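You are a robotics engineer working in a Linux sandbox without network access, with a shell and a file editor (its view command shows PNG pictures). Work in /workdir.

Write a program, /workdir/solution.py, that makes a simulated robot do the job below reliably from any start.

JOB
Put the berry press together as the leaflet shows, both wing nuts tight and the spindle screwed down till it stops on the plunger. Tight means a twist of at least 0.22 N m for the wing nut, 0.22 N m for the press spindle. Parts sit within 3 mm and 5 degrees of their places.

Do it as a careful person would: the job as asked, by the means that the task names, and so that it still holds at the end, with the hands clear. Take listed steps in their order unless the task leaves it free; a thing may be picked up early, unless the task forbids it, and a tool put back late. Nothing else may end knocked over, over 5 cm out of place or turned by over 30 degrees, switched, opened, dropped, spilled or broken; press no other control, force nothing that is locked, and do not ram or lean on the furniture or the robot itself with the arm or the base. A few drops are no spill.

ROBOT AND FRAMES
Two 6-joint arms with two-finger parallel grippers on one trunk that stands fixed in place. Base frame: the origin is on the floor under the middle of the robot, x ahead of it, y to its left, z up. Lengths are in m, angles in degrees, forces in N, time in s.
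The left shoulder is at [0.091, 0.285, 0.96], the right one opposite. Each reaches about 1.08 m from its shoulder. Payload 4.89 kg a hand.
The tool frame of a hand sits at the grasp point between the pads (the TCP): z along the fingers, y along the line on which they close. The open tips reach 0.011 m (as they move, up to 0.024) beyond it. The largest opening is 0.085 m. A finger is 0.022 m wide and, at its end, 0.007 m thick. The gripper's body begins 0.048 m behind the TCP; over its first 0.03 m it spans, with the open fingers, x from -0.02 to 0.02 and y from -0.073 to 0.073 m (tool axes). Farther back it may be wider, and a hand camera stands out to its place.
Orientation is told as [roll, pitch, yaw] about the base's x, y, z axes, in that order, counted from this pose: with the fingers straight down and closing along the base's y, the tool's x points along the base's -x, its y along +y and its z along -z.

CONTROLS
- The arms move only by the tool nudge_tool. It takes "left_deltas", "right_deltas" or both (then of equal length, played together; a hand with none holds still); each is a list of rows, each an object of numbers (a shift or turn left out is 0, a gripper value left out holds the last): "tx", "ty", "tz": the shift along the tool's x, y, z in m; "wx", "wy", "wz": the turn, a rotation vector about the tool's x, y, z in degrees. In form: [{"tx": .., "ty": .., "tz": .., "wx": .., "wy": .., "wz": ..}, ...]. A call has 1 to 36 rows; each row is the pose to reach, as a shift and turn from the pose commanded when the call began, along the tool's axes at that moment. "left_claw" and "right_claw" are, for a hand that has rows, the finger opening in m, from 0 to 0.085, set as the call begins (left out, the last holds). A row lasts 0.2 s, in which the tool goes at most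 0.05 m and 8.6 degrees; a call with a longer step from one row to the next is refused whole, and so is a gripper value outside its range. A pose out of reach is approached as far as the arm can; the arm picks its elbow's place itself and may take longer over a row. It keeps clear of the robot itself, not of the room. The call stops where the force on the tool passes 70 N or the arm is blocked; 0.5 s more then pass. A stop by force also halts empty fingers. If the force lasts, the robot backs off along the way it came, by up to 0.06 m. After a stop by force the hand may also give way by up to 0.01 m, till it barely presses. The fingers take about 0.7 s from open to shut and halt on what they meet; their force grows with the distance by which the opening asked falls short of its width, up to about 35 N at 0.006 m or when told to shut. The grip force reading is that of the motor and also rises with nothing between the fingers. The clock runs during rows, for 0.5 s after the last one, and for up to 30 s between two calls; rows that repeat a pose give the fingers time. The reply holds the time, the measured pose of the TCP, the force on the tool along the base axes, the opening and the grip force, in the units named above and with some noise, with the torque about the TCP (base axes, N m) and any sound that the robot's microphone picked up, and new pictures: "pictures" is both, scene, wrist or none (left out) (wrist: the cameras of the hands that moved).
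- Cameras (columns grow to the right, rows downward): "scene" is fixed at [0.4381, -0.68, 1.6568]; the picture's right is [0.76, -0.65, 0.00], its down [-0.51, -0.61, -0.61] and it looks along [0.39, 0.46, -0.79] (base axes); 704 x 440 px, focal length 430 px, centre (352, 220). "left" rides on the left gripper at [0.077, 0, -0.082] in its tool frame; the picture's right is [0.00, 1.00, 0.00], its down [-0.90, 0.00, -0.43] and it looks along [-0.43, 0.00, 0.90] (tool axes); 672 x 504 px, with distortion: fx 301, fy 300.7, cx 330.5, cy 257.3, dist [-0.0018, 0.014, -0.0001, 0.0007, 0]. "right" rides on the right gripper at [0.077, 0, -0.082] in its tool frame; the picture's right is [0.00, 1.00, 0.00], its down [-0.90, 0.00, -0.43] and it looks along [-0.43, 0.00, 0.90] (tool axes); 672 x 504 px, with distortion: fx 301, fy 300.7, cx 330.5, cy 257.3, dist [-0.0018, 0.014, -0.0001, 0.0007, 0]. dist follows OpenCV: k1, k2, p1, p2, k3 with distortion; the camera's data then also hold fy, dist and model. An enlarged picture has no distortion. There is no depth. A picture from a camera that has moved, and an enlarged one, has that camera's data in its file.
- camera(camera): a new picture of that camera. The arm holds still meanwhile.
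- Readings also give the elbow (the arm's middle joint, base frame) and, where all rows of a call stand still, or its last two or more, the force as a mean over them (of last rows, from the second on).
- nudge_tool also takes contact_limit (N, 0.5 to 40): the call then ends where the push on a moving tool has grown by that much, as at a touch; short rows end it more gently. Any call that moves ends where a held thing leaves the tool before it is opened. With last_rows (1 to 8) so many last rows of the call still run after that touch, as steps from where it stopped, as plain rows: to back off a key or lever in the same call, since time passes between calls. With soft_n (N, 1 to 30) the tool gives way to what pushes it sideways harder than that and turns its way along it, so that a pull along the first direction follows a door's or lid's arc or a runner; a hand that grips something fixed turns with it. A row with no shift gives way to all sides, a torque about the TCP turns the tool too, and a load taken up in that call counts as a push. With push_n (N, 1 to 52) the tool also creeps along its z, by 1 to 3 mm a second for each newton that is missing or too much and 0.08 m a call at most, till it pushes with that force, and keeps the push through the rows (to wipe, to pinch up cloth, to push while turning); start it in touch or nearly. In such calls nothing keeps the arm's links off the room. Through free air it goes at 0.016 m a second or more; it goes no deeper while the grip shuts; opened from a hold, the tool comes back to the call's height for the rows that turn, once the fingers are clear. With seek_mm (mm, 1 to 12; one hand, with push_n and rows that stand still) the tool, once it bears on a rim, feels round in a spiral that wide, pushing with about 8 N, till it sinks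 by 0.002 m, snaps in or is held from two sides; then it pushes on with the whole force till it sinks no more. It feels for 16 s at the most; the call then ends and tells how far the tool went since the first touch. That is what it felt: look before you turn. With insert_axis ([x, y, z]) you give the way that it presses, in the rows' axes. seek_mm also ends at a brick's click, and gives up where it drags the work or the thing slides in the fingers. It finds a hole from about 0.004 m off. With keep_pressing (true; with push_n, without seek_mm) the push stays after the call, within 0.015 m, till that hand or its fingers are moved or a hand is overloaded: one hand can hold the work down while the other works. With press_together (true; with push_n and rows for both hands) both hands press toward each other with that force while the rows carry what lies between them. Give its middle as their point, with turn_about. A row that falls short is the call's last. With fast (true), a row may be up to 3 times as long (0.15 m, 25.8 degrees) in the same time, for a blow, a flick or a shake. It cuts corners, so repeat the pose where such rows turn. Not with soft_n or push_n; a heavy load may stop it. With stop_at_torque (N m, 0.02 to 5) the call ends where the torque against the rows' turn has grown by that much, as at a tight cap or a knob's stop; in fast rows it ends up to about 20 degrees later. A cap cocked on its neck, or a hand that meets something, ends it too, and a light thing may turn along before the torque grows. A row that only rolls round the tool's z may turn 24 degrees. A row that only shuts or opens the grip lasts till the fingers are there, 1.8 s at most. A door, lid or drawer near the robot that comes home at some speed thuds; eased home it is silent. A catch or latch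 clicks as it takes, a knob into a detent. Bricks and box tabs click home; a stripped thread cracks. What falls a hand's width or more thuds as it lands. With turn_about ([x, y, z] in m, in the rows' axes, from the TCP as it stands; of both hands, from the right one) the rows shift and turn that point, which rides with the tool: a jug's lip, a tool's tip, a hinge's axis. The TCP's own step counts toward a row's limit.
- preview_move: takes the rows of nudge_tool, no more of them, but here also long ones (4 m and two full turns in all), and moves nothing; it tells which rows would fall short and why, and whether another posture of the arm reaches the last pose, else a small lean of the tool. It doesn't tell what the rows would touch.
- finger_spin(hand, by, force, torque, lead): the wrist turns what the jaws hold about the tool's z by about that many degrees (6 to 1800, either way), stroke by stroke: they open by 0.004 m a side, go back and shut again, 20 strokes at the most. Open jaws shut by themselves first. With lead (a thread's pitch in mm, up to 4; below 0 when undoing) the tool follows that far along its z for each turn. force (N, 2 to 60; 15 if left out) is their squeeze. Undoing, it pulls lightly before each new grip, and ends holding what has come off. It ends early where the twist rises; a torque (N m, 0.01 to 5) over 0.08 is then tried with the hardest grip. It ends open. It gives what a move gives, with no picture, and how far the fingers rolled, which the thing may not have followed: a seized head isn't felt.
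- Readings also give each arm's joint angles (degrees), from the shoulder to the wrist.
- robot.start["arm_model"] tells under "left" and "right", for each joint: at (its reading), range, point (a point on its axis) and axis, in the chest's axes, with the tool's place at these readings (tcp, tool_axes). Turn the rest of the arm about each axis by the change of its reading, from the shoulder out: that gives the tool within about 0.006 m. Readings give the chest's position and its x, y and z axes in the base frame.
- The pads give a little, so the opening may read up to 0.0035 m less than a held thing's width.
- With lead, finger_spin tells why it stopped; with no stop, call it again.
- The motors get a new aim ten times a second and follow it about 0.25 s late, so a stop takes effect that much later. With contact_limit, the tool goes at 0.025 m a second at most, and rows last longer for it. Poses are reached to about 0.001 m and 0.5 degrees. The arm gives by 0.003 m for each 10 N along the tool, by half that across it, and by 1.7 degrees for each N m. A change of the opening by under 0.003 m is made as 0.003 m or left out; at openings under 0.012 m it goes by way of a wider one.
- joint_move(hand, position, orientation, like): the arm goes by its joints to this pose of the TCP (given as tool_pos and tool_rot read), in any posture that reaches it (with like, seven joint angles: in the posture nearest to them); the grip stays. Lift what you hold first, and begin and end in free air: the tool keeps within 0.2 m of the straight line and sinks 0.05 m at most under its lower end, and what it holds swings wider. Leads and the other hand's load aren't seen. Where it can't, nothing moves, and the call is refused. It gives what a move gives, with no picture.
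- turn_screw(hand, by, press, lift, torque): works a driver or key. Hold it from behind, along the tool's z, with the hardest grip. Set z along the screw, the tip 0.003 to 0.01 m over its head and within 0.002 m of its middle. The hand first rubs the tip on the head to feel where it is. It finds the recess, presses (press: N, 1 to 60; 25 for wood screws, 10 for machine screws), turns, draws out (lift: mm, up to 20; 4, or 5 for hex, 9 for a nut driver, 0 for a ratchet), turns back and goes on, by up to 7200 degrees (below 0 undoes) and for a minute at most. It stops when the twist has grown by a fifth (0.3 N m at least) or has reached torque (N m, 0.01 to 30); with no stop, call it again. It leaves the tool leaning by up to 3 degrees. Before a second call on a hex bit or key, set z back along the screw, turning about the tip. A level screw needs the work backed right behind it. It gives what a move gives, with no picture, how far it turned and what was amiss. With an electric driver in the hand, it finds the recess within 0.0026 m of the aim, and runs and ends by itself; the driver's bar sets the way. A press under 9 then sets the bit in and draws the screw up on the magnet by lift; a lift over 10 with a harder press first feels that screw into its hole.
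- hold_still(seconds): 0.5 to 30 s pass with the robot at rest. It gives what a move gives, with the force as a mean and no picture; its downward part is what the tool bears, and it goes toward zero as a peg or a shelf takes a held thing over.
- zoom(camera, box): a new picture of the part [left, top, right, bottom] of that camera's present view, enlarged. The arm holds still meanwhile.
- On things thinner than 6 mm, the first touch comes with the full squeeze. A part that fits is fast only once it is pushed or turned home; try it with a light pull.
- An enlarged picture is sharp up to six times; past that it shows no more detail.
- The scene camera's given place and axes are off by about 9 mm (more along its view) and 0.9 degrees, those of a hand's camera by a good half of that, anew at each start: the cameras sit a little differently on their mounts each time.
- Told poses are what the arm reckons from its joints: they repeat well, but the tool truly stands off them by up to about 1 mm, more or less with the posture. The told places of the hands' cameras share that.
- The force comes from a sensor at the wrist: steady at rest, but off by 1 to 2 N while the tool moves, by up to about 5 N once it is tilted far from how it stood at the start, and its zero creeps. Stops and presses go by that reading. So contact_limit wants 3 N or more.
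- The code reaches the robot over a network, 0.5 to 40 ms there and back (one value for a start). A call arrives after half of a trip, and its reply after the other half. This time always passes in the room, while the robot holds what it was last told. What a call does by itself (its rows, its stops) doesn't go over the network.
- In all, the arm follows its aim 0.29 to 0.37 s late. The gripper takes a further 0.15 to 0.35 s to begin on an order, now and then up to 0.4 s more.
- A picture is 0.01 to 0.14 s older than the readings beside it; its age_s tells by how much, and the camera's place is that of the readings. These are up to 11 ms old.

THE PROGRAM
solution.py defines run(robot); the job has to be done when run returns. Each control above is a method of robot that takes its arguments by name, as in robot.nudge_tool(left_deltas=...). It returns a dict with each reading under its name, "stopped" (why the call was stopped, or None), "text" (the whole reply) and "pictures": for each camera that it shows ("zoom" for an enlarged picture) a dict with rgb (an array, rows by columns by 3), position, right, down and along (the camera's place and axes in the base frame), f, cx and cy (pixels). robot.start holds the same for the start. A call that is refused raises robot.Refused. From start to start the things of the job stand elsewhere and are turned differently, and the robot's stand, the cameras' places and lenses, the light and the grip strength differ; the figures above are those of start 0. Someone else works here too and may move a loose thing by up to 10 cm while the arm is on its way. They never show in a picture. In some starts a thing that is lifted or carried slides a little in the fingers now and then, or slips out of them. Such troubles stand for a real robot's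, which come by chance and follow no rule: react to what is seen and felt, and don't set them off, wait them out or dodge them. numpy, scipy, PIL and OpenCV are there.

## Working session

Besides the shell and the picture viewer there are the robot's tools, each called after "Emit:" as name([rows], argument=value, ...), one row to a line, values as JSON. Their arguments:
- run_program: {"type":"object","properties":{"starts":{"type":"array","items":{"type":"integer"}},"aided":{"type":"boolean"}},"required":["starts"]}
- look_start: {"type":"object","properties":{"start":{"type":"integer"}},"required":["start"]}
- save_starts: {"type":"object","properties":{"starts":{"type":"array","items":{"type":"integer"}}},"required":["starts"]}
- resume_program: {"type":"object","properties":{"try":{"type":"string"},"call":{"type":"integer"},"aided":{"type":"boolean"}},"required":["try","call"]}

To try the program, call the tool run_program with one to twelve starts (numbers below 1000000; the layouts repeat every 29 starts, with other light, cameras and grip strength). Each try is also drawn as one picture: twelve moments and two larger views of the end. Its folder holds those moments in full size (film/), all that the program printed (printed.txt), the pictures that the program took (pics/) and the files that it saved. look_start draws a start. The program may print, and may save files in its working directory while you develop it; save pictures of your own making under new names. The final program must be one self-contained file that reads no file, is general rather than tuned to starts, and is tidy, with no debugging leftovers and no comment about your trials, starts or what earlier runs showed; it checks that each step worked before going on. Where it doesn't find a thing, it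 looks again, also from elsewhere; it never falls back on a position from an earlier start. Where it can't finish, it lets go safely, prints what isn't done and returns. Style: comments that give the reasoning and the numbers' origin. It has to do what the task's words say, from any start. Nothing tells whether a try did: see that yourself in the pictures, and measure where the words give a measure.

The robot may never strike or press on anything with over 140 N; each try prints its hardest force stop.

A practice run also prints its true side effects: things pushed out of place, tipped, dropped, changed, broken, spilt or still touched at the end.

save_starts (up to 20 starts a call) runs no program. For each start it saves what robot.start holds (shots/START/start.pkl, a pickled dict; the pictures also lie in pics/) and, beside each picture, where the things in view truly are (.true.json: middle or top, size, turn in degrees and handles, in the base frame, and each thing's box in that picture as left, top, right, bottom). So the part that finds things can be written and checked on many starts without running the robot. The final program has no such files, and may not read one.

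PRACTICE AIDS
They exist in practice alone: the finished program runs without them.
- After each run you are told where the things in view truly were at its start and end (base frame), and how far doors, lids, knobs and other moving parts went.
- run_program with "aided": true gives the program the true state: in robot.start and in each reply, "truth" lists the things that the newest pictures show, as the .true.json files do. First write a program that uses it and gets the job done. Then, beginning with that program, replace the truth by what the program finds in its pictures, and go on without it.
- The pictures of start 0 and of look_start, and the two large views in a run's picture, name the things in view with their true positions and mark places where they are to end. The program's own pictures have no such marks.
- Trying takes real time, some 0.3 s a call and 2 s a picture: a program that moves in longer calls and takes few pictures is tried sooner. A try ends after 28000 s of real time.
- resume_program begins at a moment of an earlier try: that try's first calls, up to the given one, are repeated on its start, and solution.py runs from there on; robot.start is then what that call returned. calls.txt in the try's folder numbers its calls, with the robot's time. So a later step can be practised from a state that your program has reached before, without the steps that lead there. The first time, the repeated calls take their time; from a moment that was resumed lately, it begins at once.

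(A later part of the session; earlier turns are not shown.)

```bash
cd /workdir; ls; wc -l src/*; cat dev/build.py; cat src/p0_dev.py; cat src/p1_geo.py
```

```text
dev
pics
runs
shots
solution.py
src
src_old
start0
v
   36 src/p0_dev.py
  171 src/p1_geo.py
   67 src/p2_parts.py
  188 src/p3_view.py
   99 src/p4_map.py
  192 src/p5_arm.py
  165 src/p6_bench.py
  257 src/p7_hand.py
  370 src/p8_job.py
 1545 total
# build.py [final] [extra.py ...] [run:step]
import sys,glob,re,base64,pickle
fs=sorted(glob.glob('/workdir/src/p[1-9]*.py'))
extra=[a for a in sys.argv[1:] if a.endswith('.py')]
if 'final' in sys.argv:
    s=''.join(l for f in fs for l in open(f) if not l.rstrip().endswith('#dev'))
else:
    s=open(fs[0]).read()+open('/workdir/src/p0_dev.py').read()+''.join(open(f).read() for f in fs[1:]+extra)
    for a in sys.argv[1:]:
        if ':' in a:
            r,k=a.split(':'); f=glob.glob(f'/workdir/runs/{r}*/state{k}.pkl')[0]; b=open(f,'rb').read()
            s=s.replace('STATE = None','STATE = %r'%base64.b64encode(b)); print('resume',f.split('/')[-2],'call',pickle.loads(b)['n'])
open('/workdir/solution.py','w').write(s.rstrip()+'\n'); compile(s,'solution.py','exec'); print(s.count('\n'),'lines')
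import pickle, time  #dev
T0 = time.time(); NPIC = [0]  #dev
def log(*a):  #dev
    np.set_printoptions(precision=2, suppress=True, linewidth=200)  #dev
    with open('log.txt', 'a') as f: print(*a, file=f)  #dev
def show(T): return np.r_[T[:3, 3] * 1000, rotvec(T)].round(1)  #dev
def log_arm(arm, T, claw, options):  #dev
    r = arm.reply  #dev
    log('  ', arm.side[0], 't%.0f' % r['t'], (arm.pose[:3, 3] * 1000).round(1), 'err', ((arm.pose - T)[:3, 3] * 1000).round(1), rotvec(arm.pose @ inv(T)).round(1), 'F', arm.force.round(1), 'Tz %.3f' % arm.torque[2], 'w %.1f' % (arm.width * 1000), '' if claw is None else 'c%.0f' % (claw * 1000), options or '', r['stopped'] or '', r.get('sound', ''))  #dev
def keep(arm, picture, view):  #dev
    NPIC[0] += 1; view.n = NPIC[0]  #dev
    p = {k: v for k, v in picture.items() if k != 'rgb'}  #dev
    p.update(jpg=cv2.imencode('.jpg', picture['rgb'][:, :, ::-1], [1, 97, cv2.IMWRITE_JPEG_SAMPLING_FACTOR, cv2.IMWRITE_JPEG_SAMPLING_FACTOR_444])[1], tool=arm.pose, width=arm.width, mount=arm.mount, wood=arm.wood, side=arm.side)  #dev
    with open('views.pkl', 'ab') as f: pickle.dump(p, f)  #dev
import traceback, base64  #dev
STATE = None  #dev
class Counted:  #dev
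    def __init__(self, robot): self.r, self.n, self.start, self.Refused = robot, 0, robot.start, robot.Refused  #dev
    def __getattr__(self, k):  #dev
        def f(**a): self.n += 1; return getattr(self.r, k)(**a)  #dev
        return f  #dev
def skip(job, robot, k):  #dev
    models = dict(PAN=PAN, RACK=RACK, HOOP=HOOP, PLUNGER=PLUNGER, BAR=BAR, NUT=NUT, SPINDLE=SPINDLE, STAVE=STAVE, SPINDLE_BLOCK=SPINDLE_BLOCK)  #dev
    arms = dict(left=job.left, right=job.right)  #dev
    if STATE:  #dev
        st = pickle.loads(base64.b64decode(STATE))  #dev
        if k < st['k']: return True  #dev
        if k == st['k']:  #dev
            robot.n = st['n']; job.__dict__.update(st['job']); job.busy = arms[st['busy']]  #dev
            def mk(d): s = Solid.__new__(Solid); s.__dict__.update(d); return s  #dev
            job.things = {n: (models[s] if isinstance(s, str) else [mk(d) for d in s], T) for n, (s, T) in st['things'].items()}  #dev
            for n, a in arms.items(): a.__dict__.update(st[n])  #dev
    st = dict(k=k, n=robot.n, busy=job.busy.side, job={a: b for a, b in job.__dict__.items() if a not in ('left', 'right', 'busy', 'things')},  #dev
              things={n: (next((m for m in models if models[m] is s), None) or [d.__dict__ for d in s], T) for n, (s, T) in job.things.items()},  #dev
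              **{n: {a: b for a, b in arm.__dict__.items() if a not in ('robot', 'reply')} for n, arm in arms.items()})  #dev
    pickle.dump(st, open(f'state{k}.pkl', 'wb')); log('STEP', k, 'call', robot.n, 'real %.0f' % (time.time() - T0))  #dev
"""Assembles the berry press in the leaflet's order: staves, top hoop, plunger, crossbar, wing nuts, spindle.

All parts are found with the hand cameras: first by colour, then by fitting a solid model of the part to its
edges. The right hand builds; the left hand brings it what lies beyond its reach. Units are m, N and degrees.
"""
from functools import lru_cache
from itertools import islice, product

import cv2
import numpy as np
from scipy.optimize import least_squares
from scipy.spatial.transform import Rotation

MM = 0.001
X, Y, UP = np.eye(3)


class Trouble(Exception):
    """A step has failed and could not be put right."""


class Slipped(Trouble):
    """The part has left the fingers."""


# ------------------------------------------------------------------------------------------------ poses and solids

def unit(v):
    return v / (np.linalg.norm(v, axis=-1, keepdims=True) + 1e-12)


def wrap(angle, period=360.0):
    return (angle + period / 2) % period - period / 2


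def pose(at=(0, 0, 0), turn=(0, 0, 0)):
    """A 4 x 4 pose from a place and a rotation vector or matrix."""
    T = np.eye(4)
    T[:3, :3] = turn if np.ndim(turn) == 2 else Rotation.from_rotvec(turn, degrees=True).as_matrix()
    T[:3, 3] = at
    return T


def spin(angle):
    return pose(turn=angle * UP)


def shifted(T, by):
    return pose(T[:3, 3] + by, T[:3, :3])


def inv(T):
    return pose(-T[:3, :3].T @ T[:3, 3], T[:3, :3].T)


def carry(T, points):
    return np.asarray(points) @ T[:3, :3].T + T[:3, 3]


def rotvec(T):
    return Rotation.from_matrix(T[:3, :3]).as_rotvec(degrees=True)


def bearing(v):
    return np.degrees(np.arctan2(v[1], v[0]))


def toward(angle):
    return np.array([np.cos(np.radians(angle)), np.sin(np.radians(angle)), 0.0])


def angle_between(a, b):
    return np.degrees(np.arccos(np.clip(unit(a) @ unit(b), -1, 1)))


def flat_distance(a, b):
    return np.linalg.norm(np.asarray(a)[..., :2] - np.asarray(b)[..., :2], axis=-1)


DOWN = pose(turn=180 * Y)                                   # the tool at roll, pitch and yaw 0
ALONG_X = pose(turn=np.array([Y, UP, X]).T)                 # lays a prism along x; its outline is then (y, z)
ALONG_Y = pose(turn=np.array([X, UP, -Y]).T)                # lays a prism along y; its outline is then (x, z)


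class Solid:
    """A convex prism, given in mm. It yields the edges that a camera sees, hides what is behind it and is an obstacle.

    With `taper` its top is smaller than its foot by these factors. A bore only lends its two rims to the picture;
    `hole` is the radius about the z axis within which the solid is no obstacle.
    """

    def __init__(self, outline, low, high, place=np.eye(4), bore=False, taper=1.0, hole=0.0):
        flat = np.array(outline, float) * MM
        sides = np.roll(flat, -1, 0) - flat
        if sides[0, 0] * sides[1, 1] < sides[0, 1] * sides[1, 0]:
            flat = flat[::-1]
        n = len(flat)
        foot, top = np.c_[flat, np.full(n, low * MM)], np.c_[flat * taper, np.full(n, high * MM)]
        normals = np.vstack([unit(np.cross(np.roll(foot, -1, 0) - foot, top - foot) / MM ** 2), -UP, UP])
        edges = []                                          # rows: point, direction, the two faces, is it a crease
        for i in range(n):
            j = (i + 1) % n
            lines = [(foot[i], foot[j], n, 1), (top[i], top[j], n + 1, 1)]
            for a, b, other, crease in lines + ([] if bore else [(foot[j], top[j], j, n < 12)]):
                count = int(np.clip(np.linalg.norm(b - a) / (1.5 * MM), 1, 14 + np.linalg.norm(b - a) / (12 * MM)))
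                edges += [np.r_[a + (b - a) * (k + .5) / count, unit(b - a), i, other, crease] for k in range(count)]
        edges = np.array(edges)
        self.bore, self.hole = bore, hole * MM
        self.corners = carry(place, np.vstack([foot, top]))
        self.normals = normals @ place[:3, :3].T
        self.offsets = (self.corners @ self.normals.T).max(0)
        self.points, self.tangents = carry(place, edges[:, :3]), edges[:, 3:6] @ place[:3, :3].T
        self.faces, self.crease = edges[:, 6:8].astype(int), edges[:, 8] > 0
        self.low, self.high = self.corners.min(0), self.corners.max(0)

    def edges(self, eye):
        """Points and directions of the creases and the outline that face the eye."""
        front = (self.normals @ eye - self.offsets > 0)[self.faces]
        keep = front[:, 1] if self.bore else np.where(self.crease, front.any(1), front[:, 0] != front[:, 1])
        return self.points[keep], self.tangents[keep]

    def hides(self, points, eye, grow):
        """Whether the line from each point to the eye passes through the solid, grown by `grow`."""
        start = points @ self.normals.T - self.offsets - grow
        end = self.normals @ eye - self.offsets - grow
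        cut = start / np.where(abs(start - end) < 1e-12, 1e-12, start - end)
        enter = np.where(start > 0, np.where(end > 0, 2.0, cut), 0.0).max(1)
        leave = np.where((start <= 0) & (end > 0), cut, 1.0).min(1)
        return enter < leave

    def gap(self, points):
        gaps = (points @ self.normals.T - self.offsets).max(1)
        return np.maximum(gaps, self.hole - np.hypot(points[:, 0], points[:, 1])) if self.hole else gaps


def block(x, y, z, **more):
    """A box; a single number is a full size about zero, a pair a range."""
    (x0, x1), (y0, y1), (z0, z1) = (r if np.ndim(r) else (-r / 2, r / 2) for r in (x, y, z))
    return Solid([(x0, y0), (x1, y0), (x1, y1), (x0, y1)], z0, z1, **more)


def rod(radius, low, high, x=0.0, **more):
    count = 24 if radius < 10 else 48 if radius < 50 else 72
    a = np.arange(count) * 2 * np.pi / count
    return Solid(np.c_[x + radius * np.cos(a), radius * np.sin(a)], low, high, **more)


def hidden(points, eye, things, grow):
    """Which points lie behind any of the things, given as pairs of solids and pose."""
    out = np.zeros(len(points), bool)
    for solids, T in things:
        local, local_eye = carry(inv(T), points), carry(inv(T), eye)
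        for solid in solids:
            if not solid.bore:
                out |= solid.hides(local, local_eye, grow)
    return out


def least_gap(points, radii, things):
    """The smallest gap between some balls and the things; gaps over 30 mm all count the same."""
    least = 30 * MM
    for solids, T in things:
        local = carry(inv(T), points)
        low, high = local + (radii + least)[:, None], local - (radii + least)[:, None]
        for solid in solids:
            near = ((low > solid.low) & (high < solid.high)).all(1)
            if near.any() and not solid.bore:
                least = min(least, (solid.gap(local[near]) - radii[near]).min())
    return least
```

```bash
cd /workdir; cat src/p2_parts.py src/p3_view.py
```

```text
# ------------------------------------------------------------------------------------------------ the parts
# Sizes in mm, triangulated from hand camera pictures. A part's frame lies in the middle of its underside.

POST_X = 97                         # the posts, and the crossbar's holes, from the middle
RING_TOP, PAN_FLOOR, SHOULDER, POST_TOP = 62, 40, 180, 212          # heights over the table
SOCKET_RADIUS = 56.6
RACK_FLOOR, RACK_TOP, SLOT_PITCH = 8, 26, 38
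STAVE_LENGTH, HOOP_HEIGHT, PLUNGER_HEIGHT, SPINDLE_LENGTH = 100, 15, 116, 96
BAR_HEIGHT, BOSS_TOP = 14, 26
NUT_RADIUS, NUT_SPAN, WING_TIP = 9, 44, 16.8

WING = [(8, 2.5), (17.9, 7.8), (22, 16.8), (19.3, 23.5), (12, 22.6), (7.7, 13.5)]
POSTS = [rod(r, low, high, x=side * POST_X) for side in (1, -1)
         for r, low, high in ((8, PAN_FLOOR, SHOULDER), (4, SHOULDER, POST_TOP))]
PAN = [rod(118, 0, 57), rod(70, 57, RING_TOP), block(20, (-148, -110), (10, 50))] + POSTS
RACK = [block(5 * SLOT_PITCH + 39, 40, (0, RACK_TOP)), block(5 * SLOT_PITCH + 68, 50, (0, RACK_FLOOR))]
HOOP = [rod(69, 0, HOOP_HEIGHT, hole=46), rod(46, 0, HOOP_HEIGHT, bore=True)]
PLUNGER = [rod(43.6, 0, 15.5), rod(18.8, 15.5, PLUNGER_HEIGHT - 5), rod(19.9, PLUNGER_HEIGHT - 5, PLUNGER_HEIGHT)]
BAR = [block(228, 30, (0, BAR_HEIGHT)), rod(14, BAR_HEIGHT, BOSS_TOP)] + \
      [rod(5, 0, BAR_HEIGHT, x=side * POST_X, bore=True) for side in (1, -1)]
NUT = [rod(NUT_RADIUS, 0, 12.6), rod(4.3, 0, 12.6, bore=True)] + \
      [Solid(np.array(WING) * [side, 1], -2.5, 2.5, place=ALONG_Y) for side in (1, -1)]
HANDLE = pose([0, 0, (SPINDLE_LENGTH - 9) * MM]) @ ALONG_X
SPINDLE = [rod(7, 0, SPINDLE_LENGTH - 22.5), rod(11, SPINDLE_LENGTH - 22.5, SPINDLE_LENGTH),
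           rod(4, -22, 22, place=HANDLE), rod(7.5, 22, 46, place=HANDLE), rod(7.5, -46, -22, place=HANDLE)]
SPINDLE_FOOT = 9                    # the spindle's tip over the table as it stands in its block
SPINDLE_BLOCK = [block(52, 52, (0, 45))]


def stave(place=np.eye(4)):
    return [block(12, 22, (0, STAVE_LENGTH - 3), place=place),
            block(12, 22, (STAVE_LENGTH - 3, STAVE_LENGTH), place=place, taper=(8 / 12, 18 / 22))]


def slot(k):
    return pose([(k - 2.5) * SLOT_PITCH * MM, 0, RACK_FLOOR * MM])


def socket(k):
    return spin(30 * k) @ pose([SOCKET_RADIUS * MM, 0, PAN_FLOOR * MM])


STAVE = stave()
FULL_RACK = RACK + [solid for k in range(6) for solid in stave(slot(k))]


def tip_reach(opening):
    """How far the fingertips reach beyond the TCP: they swing on links of 57 mm."""
    return 24 * MM - 57 * MM * (1 - np.cos(np.arcsin(max(opening / 2 - 5 * MM, 0) / (57 * MM))))


@lru_cache(maxsize=None)
def gripper(opening_mm):
    """The hand in its tool frame: pads, pad carriers, links, palm, body, cable box and camera."""
    half, tip = opening_mm / 2, tip_reach(opening_mm * MM) / MM
    elbow = min(61 + half / 2, 74)
    solids = []
    for side in (1, -1):
        link = np.array([(half, tip - 38), (half + 14, tip - 38), (half + 27, tip - 44), (elbow, -64), (elbow, -76),
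                         (6, -88)]) * [side, 1]
        solids += [block(22, sorted((side * half, side * (half + 7))), (tip - 38, tip)),
                   block(19, sorted((side * (half + 7), side * (half + 14))), (tip - 45, tip - 7)),
                   Solid(cv2.convexHull(link.astype('f4'))[:, 0], -19, 19, place=ALONG_X)]
    return solids + [block(40, 86, (-100, -48)), rod(38, -190, -98), block((-56, -30), 36, (-124, -84)),
                     block((62, 101), 32, (-121, -85))]


# ------------------------------------------------------------------------------------------------ seeing

class View:
    """One picture of a hand camera, with the hand that shows in it."""

    def __init__(self, picture, hand, mount, wood=None):
        self.rgb, self.hand, self.wood = picture['rgb'], hand, wood
        axes = Rotation.from_matrix(np.array([picture[k] for k in ('right', 'down', 'along')]).T).as_matrix()
        self.told = pose(picture['position'], axes)
        self.focal = np.array([picture['f'], picture.get('fy', picture['f'])])
        self.centre = np.array([picture['cx'], picture['cy']]) - 0.5    # told from the pixel's corner
        self.lens = np.array(picture.get('dist', np.zeros(5)), float)
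        # In logarithms, brightness and colour cast are mere offsets.
        logs = np.log(cv2.GaussianBlur(self.rgb.astype('f4'), (0, 0), 0.9) + 6)
        self.colour = np.dstack([logs[..., 0] - logs[..., 1], logs[..., 1] - logs[..., 2], logs[..., 1]])
        self.remount(mount)

    def remount(self, mount):
        """Takes the camera's true seat (shift and turn in its own axes) into account."""
        self.pose = self.told @ pose(mount[:3], mount[3:])
        self.eye = self.pose[:3, 3]

    def pixels(self, points):
        local = (points - self.eye) @ self.pose[:3, :3]
        depth = np.maximum(local[..., 2], 1e-3)
        x, y = np.clip(local[..., 0] / depth, -3, 3), np.clip(local[..., 1] / depth, -3, 3)
        k1, k2, p1, p2, _ = self.lens
        r2 = x * x + y * y
        gain = 1 + k1 * r2 + k2 * r2 * r2
        return np.stack([x * gain + 2 * p1 * x * y + p2 * (r2 + 2 * x * x),
                         y * gain + 2 * p2 * x * y + p1 * (r2 + 2 * y * y)], -1) * self.focal + self.centre

    def inside(self, pixels):
        return ((pixels > 4) & (pixels < np.array(self.rgb.shape[1::-1]) - 5)).all(-1)

    def pixel_size(self, point):
        return np.linalg.norm(point - self.eye) / self.focal[0]

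    def across(self, points, tangents):
        """Where edges lie in the picture, and the direction across them."""
        at = self.pixels(points)
        along = unit(self.pixels(points + 1e-4 * tangents) - at)
        return at, np.stack([along[..., 1], -along[..., 0]], -1)

    def tone(self, name):
        """0 to 1 for each pixel: red paint, bare metal or oak, told by how its hue differs from the table's."""
        red, yellow = (self.colour[..., :2] - self.wood).transpose(2, 0, 1)
        ramp = lambda value, low, high: np.clip((value - low) / (high - low), 0, 1)
        if name == 'red':
            return ramp(red, 0.35, 0.55)
        if name == 'metal':
            return ramp(-yellow, 0.08, 0.18) * ramp(-red, -0.03, 0.04)
        return ramp(red, 0.05, 0.14) * ramp(-red, -0.5, -0.38)


def sample(image, pixels):
    pixels = pixels.astype('f4')
    return cv2.remap(image, pixels[..., 0], pixels[..., 1], cv2.INTER_LINEAR, borderMode=cv2.BORDER_REPLICATE)


def visible_edges(view, solids, T, others=()):
    """The edges of a part at pose T that show in a view, in the part's frame."""
    eye = carry(inv(T), view.eye)
    points, tangents = (np.vstack(a) for a in zip(*(s.edges(eye) for s in solids)))
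    keep = ~hidden(points + 0.5 * MM * unit(eye - points), eye, [(solids, np.eye(4))], -0.1 * MM)
    points, tangents = points[keep], tangents[keep]
    world = carry(T, points)
    keep = view.inside(view.pixels(world)) & ~hidden(world, view.eye, [view.hand, *others], 1 * MM)
    return points[keep], tangents[keep]


def contrast(change, signed):
    """The size of a step in colour across an edge; if `signed`, only a red that is brighter on its right counts."""
    return np.maximum(-change @ [1, 0, 1], 0) if signed else np.linalg.norm(change * [1.5, 1.5, 1], axis=-1)


def seek_edges(view, points, tangents, reach, signed):
    """Looks across each expected edge, `reach` pixels either way, for the clearest step in colour."""
    at, normal = view.across(points, tangents)
    along = np.stack([-normal[:, 1], normal[:, 0]], -1)
    steps = np.arange(-np.ceil(reach) - 1.5, np.ceil(reach) + 1.6, 0.5)
    line = at[:, None] + steps[:, None] * normal[:, None]
    profile = sum(sample(view.colour, line + k * along[:, None]) for k in (-2, 0, 2)) / 3
    slope = contrast(profile[:, 2:] - profile[:, :-2], signed)
    steps = steps[1:-1]
    peak = (slope[:, 1:-1] >= slope[:, :-2]) & (slope[:, 1:-1] > slope[:, 2:])
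    merit = np.where(peak, np.sqrt(slope[:, 1:-1]) * np.exp(-0.5 * (steps[1:-1] / reach) ** 2), 0)
    best, rows = merit.argmax(1) + 1, np.arange(len(at))
    before, top, after = (slope[rows, best + k] for k in (-1, 0, 1))
    offset = steps[best] + 0.25 * (before - after) / np.minimum(before - 2 * top + after, -1e-9)
    # The grain of the picture makes slopes of up to about 0.012 a pixel.
    return at + normal * offset[:, None], normal, (merit.max(1) > 0) & (top > 0.015)


def nudged(T, step, axes):
    """T shifted and turned about its own origin by six numbers that count along `axes`."""
    return pose(T[:3, 3] + axes @ step[:3], pose(turn=axes @ step[3:6])[:3, :3] @ T[:3, :3])


def fit_edges(views, edges_of, guess, doubt, axes=np.eye(3), reach=2 * MM, mount=None, signed=False):
    """Fits a pose to the pictures; `doubt` is how far each of its six numbers may be off (0: it is known).

    With `mount`, the camera's seat is fitted along with it. Gives the pose, the share of the expected edges that
    were found within a pixel of their place, and the seat.
    """
    doubt = np.r_[doubt, np.zeros(6) if mount is None else [4 * MM] * 3 + [0.6] * 3]
    free = np.flatnonzero(doubt)

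    def unpack(z):
        step = np.zeros(12)
        step[free] = z * doubt[free]
        if mount is not None:
            for view in views:
                view.remount(mount + step[6:])
        return nudged(guess, step, axes), step[6:]

    def misses(z):
        T, _ = unpack(z)
        return np.concatenate([((view.pixels(carry(T, points)) - found) * normal).sum(1)
                               for view, points, found, normal in matches])

    z = np.zeros(len(free))
    for share in (1, 0.6, 0.35, 0.2, 0):
        T, _ = unpack(z)
        matches, weights, widths, expected = [], [], [], 0
        for view in views:
            points, tangents = edges_of(view, T)
            if len(points) < 10:
                continue
            size = view.pixel_size(carry(T, points.mean(0)))
            pixels = max(2.5, share * reach / size)
            found, normal, clear = seek_edges(view, carry(T, points), tangents @ T[:3, :3].T, pixels, signed)
            matches.append((view, points[clear], found[clear], normal[clear]))
            # Neighbouring points share their errors: a picture is worth some 30 readings, good to 0.15 mm each.
            weights += [30 / len(points) / max(0.15 * MM / size, 0.4) ** 2] * clear.sum()
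            widths += [pixels / 3] * clear.sum()
            expected += len(points)
        if len(weights) < 20:
            return guess, 0.0, mount
        miss = misses(z)
        slopes = np.array([(misses(z + 0.01 * e) - miss) / 0.01 for e in np.eye(len(z))]).T
        step = np.zeros(len(z))
        for _ in range(5):                                  # least squares that heed far-off points less and less
            weighted = slopes.T * weights / (1 + ((miss + slopes @ step) / widths) ** 2)
            step = -np.linalg.solve(weighted @ slopes + np.eye(len(z)), weighted @ miss + z)
        z = z + step
    quality = (abs(misses(z)) < 1.3).sum() / expected
    T, step = unpack(z)
    return T, quality, None if mount is None else mount + step


def scan_edges(views, edges_of, guesses, shifts, signed=False):
    """Tries each guess at each shift and gives the pose whose edges lie best on those of the pictures."""
    grid = np.linalg.norm(shifts[1] - shifts[0])
    scores = np.zeros((len(guesses), len(shifts)))
    for view in views:
        blur = max(0.8, 0.45 * grid / view.pixel_size(guesses[0][:3, 3]))
        soft = cv2.GaussianBlur(view.colour, (0, 0), blur)
        for i, T in enumerate(guesses):
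            points, tangents = edges_of(view, T)
            if len(points) < 10:
                continue
            pick = slice(None, None, 1 + len(points) // 250)
            points = carry(T, points[pick])
            _, normal = view.across(points, tangents[pick] @ T[:3, :3].T)
            at, span = view.pixels(points + shifts[:, None]), normal * 1.3 * blur
            step = contrast(sample(soft, at + span) - sample(soft, at - span), signed)
            scores[i] += (step / (step + 0.15)).mean(1)         # a faint edge counts nearly as much as a strong one
    i, j = np.unravel_index(scores.argmax(), scores.shape)
    return shifted(guesses[i], shifts[j])


def square(span, step, a=X, b=Y):
    ticks = np.arange(-round(span / step), round(span / step) + 1) * step
    return np.array([s * a + t * b for s in ticks for t in ticks])


def ring_edges(view, T, others=(), posts=POSTS):
    """The top edges of the pan's twelve-sided ring of sockets: the sharpest mark that the pan has."""
    lines = [((a, t * a, RING_TOP), side * Y) for a, side in ((46.15, 1), (48.3, -1), (64.95, 1), (68.1, -1))
             for t in np.linspace(-.2, .2, 5)]
    lines += [((r, side * 12.8, RING_TOP), -side * X) for r in (54, 57, 60) for side in (1, -1)]
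    points, tangents = (np.vstack([carry(spin(30 * k), a) for k in range(12)]) for a in zip(*lines))
    world = carry(T, points * MM)
    keep = view.inside(view.pixels(world)) & ~hidden(world, view.eye, [view.hand, (posts, T), *others], 1 * MM)
    return points[keep] * MM, tangents[keep]
```

```bash
cd /workdir; cat src/p4_map.py src/p5_arm.py
```

```text
# ------------------------------------------------------------------------------------------------ finding by colour

CELL = 2 * MM
MAP_X, MAP_Y = np.arange(0.50, 1.20, CELL), np.arange(-1.0, 0.70, CELL)     # all that the two arms can reach
MAP = np.stack(np.meshgrid(MAP_X, MAP_Y, [0.0], indexing='ij'), -1)[:, :, 0]


def clear_of_hand(view):
    """1 where a picture shows the room, 0 where it shows the hand."""
    mask = np.ones(view.rgb.shape[:2], 'f4')
    solids, T = view.hand
    for solid in solids[:7]:
        hull = cv2.convexHull(view.pixels(carry(T, solid.corners)).astype('i4'))
        cv2.fillConvexPoly(mask, hull, 0)
    return cv2.erode(mask, np.ones((15, 15)))


def wood_colour(views, table):
    """The table's hue to this camera: it is what most of the surface in reach shows."""
    hues = []
    for view in views:
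        at = view.pixels(MAP[75:275:5, 125:725:5] + table * UP)
        hues.append(sample(view.colour, at)[view.inside(at) & (sample(clear_of_hand(view), at) > 0.5)][:, :2])
    hues = np.vstack(hues)
    return np.median(hues[(hues[:, 0] < 0.6) & (hues[:, 1] > 0.25)], 0)


def plan_view(views, tone, height):
    """The tone that the views agree on at one height, as a map; things at other heights smear out.

    With no tone, the map tells what was seen at all.
    """
    total, weight = np.zeros(MAP.shape[:2], 'f4'), np.full(MAP.shape[:2], 1e-3, 'f4')
    for view in views:
        at = view.pixels(MAP + height * UP)
        steep = -unit(MAP + height * UP - view.eye)[..., 2]
        share = view.inside(at) * sample(clear_of_hand(view), at) * steep ** 4
        total += share * (sample(view.tone(tone), at) if tone else 1)
        weight += share
    return total / weight


def stencil(inner, outer, size, yaw=0.0):
    """A filter that gives the mean tone on a shape less that around it; both are tests of x and y in mm."""
    ticks = np.arange(-size // 2, size // 2 + 1) * CELL / MM
    a, b = np.meshgrid(ticks, ticks, indexing='ij')
    c, s, _ = toward(yaw)
    x, y = c * a + s * b, c * b - s * a
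    on, off = inner(x, y), outer(x, y) & ~inner(x, y)
    return (on / on.sum() - off / off.sum()).astype('f4')


def disc(radius, hole=0.0):
    return lambda x, y: (np.hypot(x, y) <= radius) & (np.hypot(x, y) >= hole)


def best_match(chart, inner, outer, size, yaws=(0,), allowed=True):
    """Where a shape fits a map best: its score, and a pose at height 0."""
    best = (-1.0, np.eye(4))
    for yaw in yaws:
        scores = np.where(allowed, cv2.filter2D(chart, -1, stencil(inner, outer, size, yaw)), -1)
        cell = np.unravel_index(scores.argmax(), scores.shape)
        if scores[cell] > best[0]:
            best = (scores[cell], pose(MAP[cell], yaw * UP))
    return best


def stave_row(x, y):
    return (abs(x) < 3 * SLOT_PITCH) & (abs(x % SLOT_PITCH - SLOT_PITCH / 2) < 6) & (abs(y) < 11)


# For each part: its tone, the heights in mm at which that shows, its shape, its surround, the reach of both, the
# turns to try, and the least score that counts.
LOOKS = {
    'pan': ('red', [55], disc(116), disc(135), 135, [0], 0.45),
    'crossbar': ('red', [BAR_HEIGHT], lambda x, y: (abs(x) < 114) & (abs(y) < 15) & (np.hypot(x, y) > 14),
                 lambda x, y: (abs(x) < 130) & (abs(y) < 30), 135, range(0, 180, 3), 0.4),
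    'hoop': ('metal', [HOOP_HEIGHT], disc(69, 46), disc(80, 35), 80, [0], 0.35),
    'plunger': ('metal', [PLUNGER_HEIGHT], disc(20), disc(34), 35, [0], 0.35),
    'spindle': ('metal', [60, 75, SPINDLE_FOOT + SPINDLE_LENGTH], disc(9), disc(22), 25, [0], 0.15),
    'wing nut': ('metal', [NUT_RADIUS + 3], disc(17), disc(36), 40, [0], 0.15),
    'rack': ('oak', [70, 100], stave_row, lambda x, y: (abs(x) < 140) & (abs(y) < 24), 145, range(84, 97, 2), 0.15),
}


def spot(views, name, table, allowed=True):
    """The rough pose of a part that stands on the table, or None."""
    tone, heights, inner, outer, size, yaws, least = LOOKS[name]
    chart = np.mean([plan_view(views, tone, table + h * MM) for h in heights], 0).astype('f4')
    score, T = best_match(chart, inner, outer, size, yaws, allowed)
    spot.score = score  #dev
    return shifted(T, table * UP) if score > least else None


def away_from(*places):
    """The map's cells outside the given circles (pose, radius in mm)."""
    return np.all([flat_distance(MAP, T[:3, 3]) > radius * MM for T, radius in places], 0)


# ------------------------------------------------------------------------------------------------ the arms

ROW_KEYS = ('tx', 'ty', 'tz', 'wx', 'wy', 'wz')
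ROW_SHIFT, ROW_TURN, ROW_ROLL = 35 * MM, 8.0, 20.0          # a little under what a row may do
CAMERA = pose(np.array([76.88, -0.1, -81.56]) * MM, np.array([Y, [-.902, 0, -.431], [-.431, 0, .902]]).T)
UPPER_ARM, FOREARM, WRIST_SIDE, WRIST_AHEAD, WRIST_TO_TCP = 0.425, 0.392, 0.134, 0.1, 0.242    # from arm_model
STRETCH = 0.807                     # shoulder to wrist with the elbow still bent by 18 degrees
ROLL_LIMIT = 168                    # the last joint stops at 172


def leaned(yaw, lean=0.0, heading=0.0):
    """A tool orientation: turned by yaw, then with the fingers swung by `lean` toward the bearing `heading`."""
    return pose(turn=lean * toward(heading - 90)) @ spin(yaw) @ DOWN


def skin(solids, spacing=5 * MM):
    """Points all over some solids, for clearance checks."""
    points = []
    for solid in solids:
        ticks = [np.arange(low + MM, high, 2 * spacing) for low, high in zip(solid.low, solid.high)]
        grid = np.stack(np.meshgrid(*ticks), -1).reshape(-1, 3)
        points += [solid.corners, solid.points, grid[abs(solid.gap(grid) + spacing) < spacing]]
    points = np.vstack(points)
    return points[np.unique(np.round(points / spacing), axis=0, return_index=True)[1]]


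@lru_cache(maxsize=None)
def hand_skin(opening_mm):
    return np.vstack([skin(gripper(opening_mm)[:6], 4 * MM), skin(gripper(opening_mm)[6:], 7 * MM)])


class Arm:
    """One arm: what it can reach, its motions and its camera."""

    def __init__(self, robot, side):
        self.robot, self.side = robot, side
        self.sign = 1 if side == 'right' else -1
        self.base = np.array([0.06, -0.42 * self.sign, robot.start['chest position'][2]])
        self.mount, self.wood, self.biases = np.zeros(6), None, []
        self.level = 0.0                    # added to all heights, so that both arms agree about the table's
        self.read(robot.start)
        self.aim = self.pose                # the pose last commanded

    def read(self, reply):
        value = lambda name: np.array(reply[f'{self.side}_{name}'], float)
        turn = Rotation.from_euler('xyz', value('tool_rot'), degrees=True).as_matrix()
        self.told = pose(value('tool_pos'), turn) @ DOWN
        self.width, self.force, self.torque = float(value('width')), value('ft_force'), value('wrist_torque')
        self.stopped = reply['stopped']
        self.reply = reply  #dev

    @property
    def pose(self):
        """The tool's pose; its told place is off by up to 1 mm against the steadier one told with the pictures."""
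        return shifted(self.told, (np.mean(self.biases, 0) if self.biases else 0) + self.level * UP)

    def heading(self, point):
        return bearing(point - self.base)

    def wrist(self, at, fingers):
        """The direction of the arm's plane, the wrist's outer joint, and the axis of that joint."""
        outer = at - WRIST_TO_TCP * fingers
        aside = np.degrees(np.arcsin(min(1.0, WRIST_SIDE / flat_distance(outer, self.base))))
        ahead = toward(self.heading(outer) - self.sign * aside)
        return ahead, outer, unit(np.cross(fingers, np.cross(UP, ahead)))

    def posture(self, T):
        """How far the arm is stretched at a tool pose, and the angle of its last joint."""
        ahead, outer, axis = self.wrist(T[:3, 3], T[:3, 2])
        inner = outer - WRIST_AHEAD * axis - self.base
        roll = np.degrees(np.arctan2(np.cross(axis, T[:3, 0]) @ T[:3, 2], -axis @ T[:3, 0]))
        return np.hypot(inner @ ahead, inner[2]), roll

    def reaches(self, T):
        stretch, roll = self.posture(T)
        ahead, _, axis = self.wrist(T[:3, 3], T[:3, 2])
        # The wrist is singular when the fingers point across the arm's plane.
        return 0.3 < stretch < STRETCH and abs(roll) < ROLL_LIMIT and abs(np.cross(UP, ahead) @ T[:3, 2]) < 0.85

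    def rolled(self, at, fingers, roll):
        """The tool pose with the last joint at the angle `roll`."""
        _, _, axis = self.wrist(at, fingers)
        x = -pose(turn=-roll * fingers)[:3, :3] @ axis
        return pose(at, np.array([x, np.cross(fingers, x), fingers]).T)

    def line(self, a, b, shift=ROW_SHIFT, turn=ROW_TURN):
        """Poses along the straight way from a to b, turning so that the last joint stays inside its range."""
        rolls = self.posture(a)[1], self.posture(b)[1]
        sweep = np.hypot(abs(rolls[1] - rolls[0]) + abs(self.heading(a[:3, 3]) - self.heading(b[:3, 3])),
                         angle_between(a[:3, 2], b[:3, 2]))
        count = int(max(np.linalg.norm(b[:3, 3] - a[:3, 3]) / shift, sweep / turn)) + 1
        mix = lambda u, v, k: u + (v - u) * k / count
        while True:
            poses = [self.rolled(mix(a[:3, 3], b[:3, 3], k), unit(mix(a[:3, 2], b[:3, 2], k)), mix(*rolls, k))
                     for k in range(count + 1)]
            if max(np.linalg.norm(rotvec(inv(u) @ v)) for u, v in zip(poses, poses[1:])) <= turn:
                return poses[1:]
            count += 1 + count // 5

    def body(self, T, opening, load=None):
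        """Balls (middles, radii) that cover the hand, its load, the wrist and the forearm."""
        ahead, outer, axis = self.wrist(T[:3, 3], T[:3, 2])
        inner = outer - WRIST_AHEAD * axis
        root = inner - self.sign * WRIST_SIDE * np.cross(UP, ahead)
        span = min(np.linalg.norm(root - self.base), UPPER_ARM + FOREARM - MM)
        along = (span ** 2 + UPPER_ARM ** 2 - FOREARM ** 2) / (2 * span)
        out = unit(root - self.base)
        elbow = self.base + along * out + np.sqrt(UPPER_ARM ** 2 - along ** 2) * np.cross(out, np.cross(UP, ahead))
        links = np.vstack([np.linspace(a, b, n) for a, b, n in
                           ((outer + 0.04 * T[:3, 2], outer, 2), (outer, inner, 4), (inner, root, 5), (root, elbow, 12))])
        points = hand_skin(round(opening / MM))
        points = carry(T, points if load is None else np.vstack([points, load]))
        return np.vstack([points, links]), np.r_[np.zeros(len(points)), np.full(len(links), 55 * MM)]

    def play(self, poses, claw=None, **options):
        """One call of nudge_tool, a row for each pose."""
        rows, turn = [], np.zeros(3)
        for T in poses:
            step, last = inv(self.aim) @ T, turn
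            turn = rotvec(step)
            if np.linalg.norm(turn - last) > 180:           # past half a revolution the turn goes on counting
                turn = turn - 360 * unit(turn)
            rows.append(dict(zip(ROW_KEYS, map(float, np.r_[step[:3, 3], turn]))))
        call = {f'{self.side}_deltas': rows}
        if claw is not None:
            call[f'{self.side}_claw'] = float(np.clip(claw, 0, 0.085))
        self.read(self.robot.nudge_tool(**call, **options))
        self.aim = self.pose if self.stopped or 'push_n' in options else poses[-1]
        log_arm(self, poses[-1], claw, options)  #dev

    def follow(self, poses, claw=None, **options):
        """Plays any number of poses; tells whether it got through without a stop."""
        poses = poses + poses[-1:]                          # the repeated row lets the arm catch up
        for first in range(0, len(poses), 32):
            self.play(poses[first:first + 32], claw, **options)
            if self.stopped:
                return False
        # Rows count from the pose last commanded, which is not told. Reckoning it from the rows drifts, and the
        # measured pose scatters about it by 0.3 mm: halfway between the two is better than either.
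        miss = inv(self.aim) @ self.pose
        self.aim = self.aim @ pose(miss[:3, 3] / 2, rotvec(miss) / 2)
        return True

    def move(self, T, claw=None, shift=ROW_SHIFT, **options):
        return self.follow(self.line(self.aim, T, shift), claw, **options)

    def settle(self, T):
        """Closes in on a pose in free air; the joints stick a little, so that may take a few goes."""
        for _ in range(3):
            miss = inv(self.pose) @ T
            if np.linalg.norm(miss[:3, 3]) < 0.5 * MM and np.linalg.norm(rotvec(miss)) < 0.3:
                break
            self.move(T)

    def rolls(self, T, by, step):
        """Rows that roll the tool from T about its fingers, clockwise as seen from the wrist."""
        count = int(abs(by) / step) + 1
        return [T @ spin(by * k / count) for k in range(1, count + 1)]

    def claw(self, opening):
        """Opens or shuts the fingers; a lone row that stands still lasts till they are there."""
        self.play([self.aim], opening)

    def twist(self):
        """The twist about the vertical. A seated thread makes it chatter, so this is the middle one of five."""
        readings = []
        for _ in range(5):
            self.read(self.robot.hold_still(seconds=0.5))
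            readings.append(self.torque[2])
        log('twist', readings)  #dev
        return np.median(readings)

    def look(self, target=None, radius=None):
        """A picture from where the hand is: the whole view, or enlarged about a ball at `target`."""
        if target is None:
            picture = self.robot.camera(camera=self.side)['pictures'][self.side]
        else:
            x, y, depth = carry(inv(self.pose @ CAMERA @ pose(self.mount[:3], self.mount[3:])), target)
            half = np.clip(301 * radius / depth * np.sqrt(1 + (x * x + y * y) / depth ** 2), 42, 252)
            u = np.clip(330.5 + 301 * x / depth, half * 4 / 3, 672 - half * 4 / 3)
            v = np.clip(257.3 + 301 * y / depth, half, 504 - half)
            box = [int(k) for k in (u - half * 4 / 3, v - half, u + half * 4 / 3, v + half)]
            picture = self.robot.zoom(camera=self.side, box=box)['pictures']['zoom']
        before = self.pose
        self.biases = self.biases[-7:] + [picture['position'] - carry(self.told, CAMERA[:3, 3])]
        self.aim = shifted(self.aim, (self.pose - before)[:3, 3])
        picture['position'] = picture['position'] + self.level * UP
        view = View(picture, (gripper(round(max(self.width, 0) / MM)), self.pose), self.mount, self.wood)
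        keep(self, picture, view)  #dev
        return view
```

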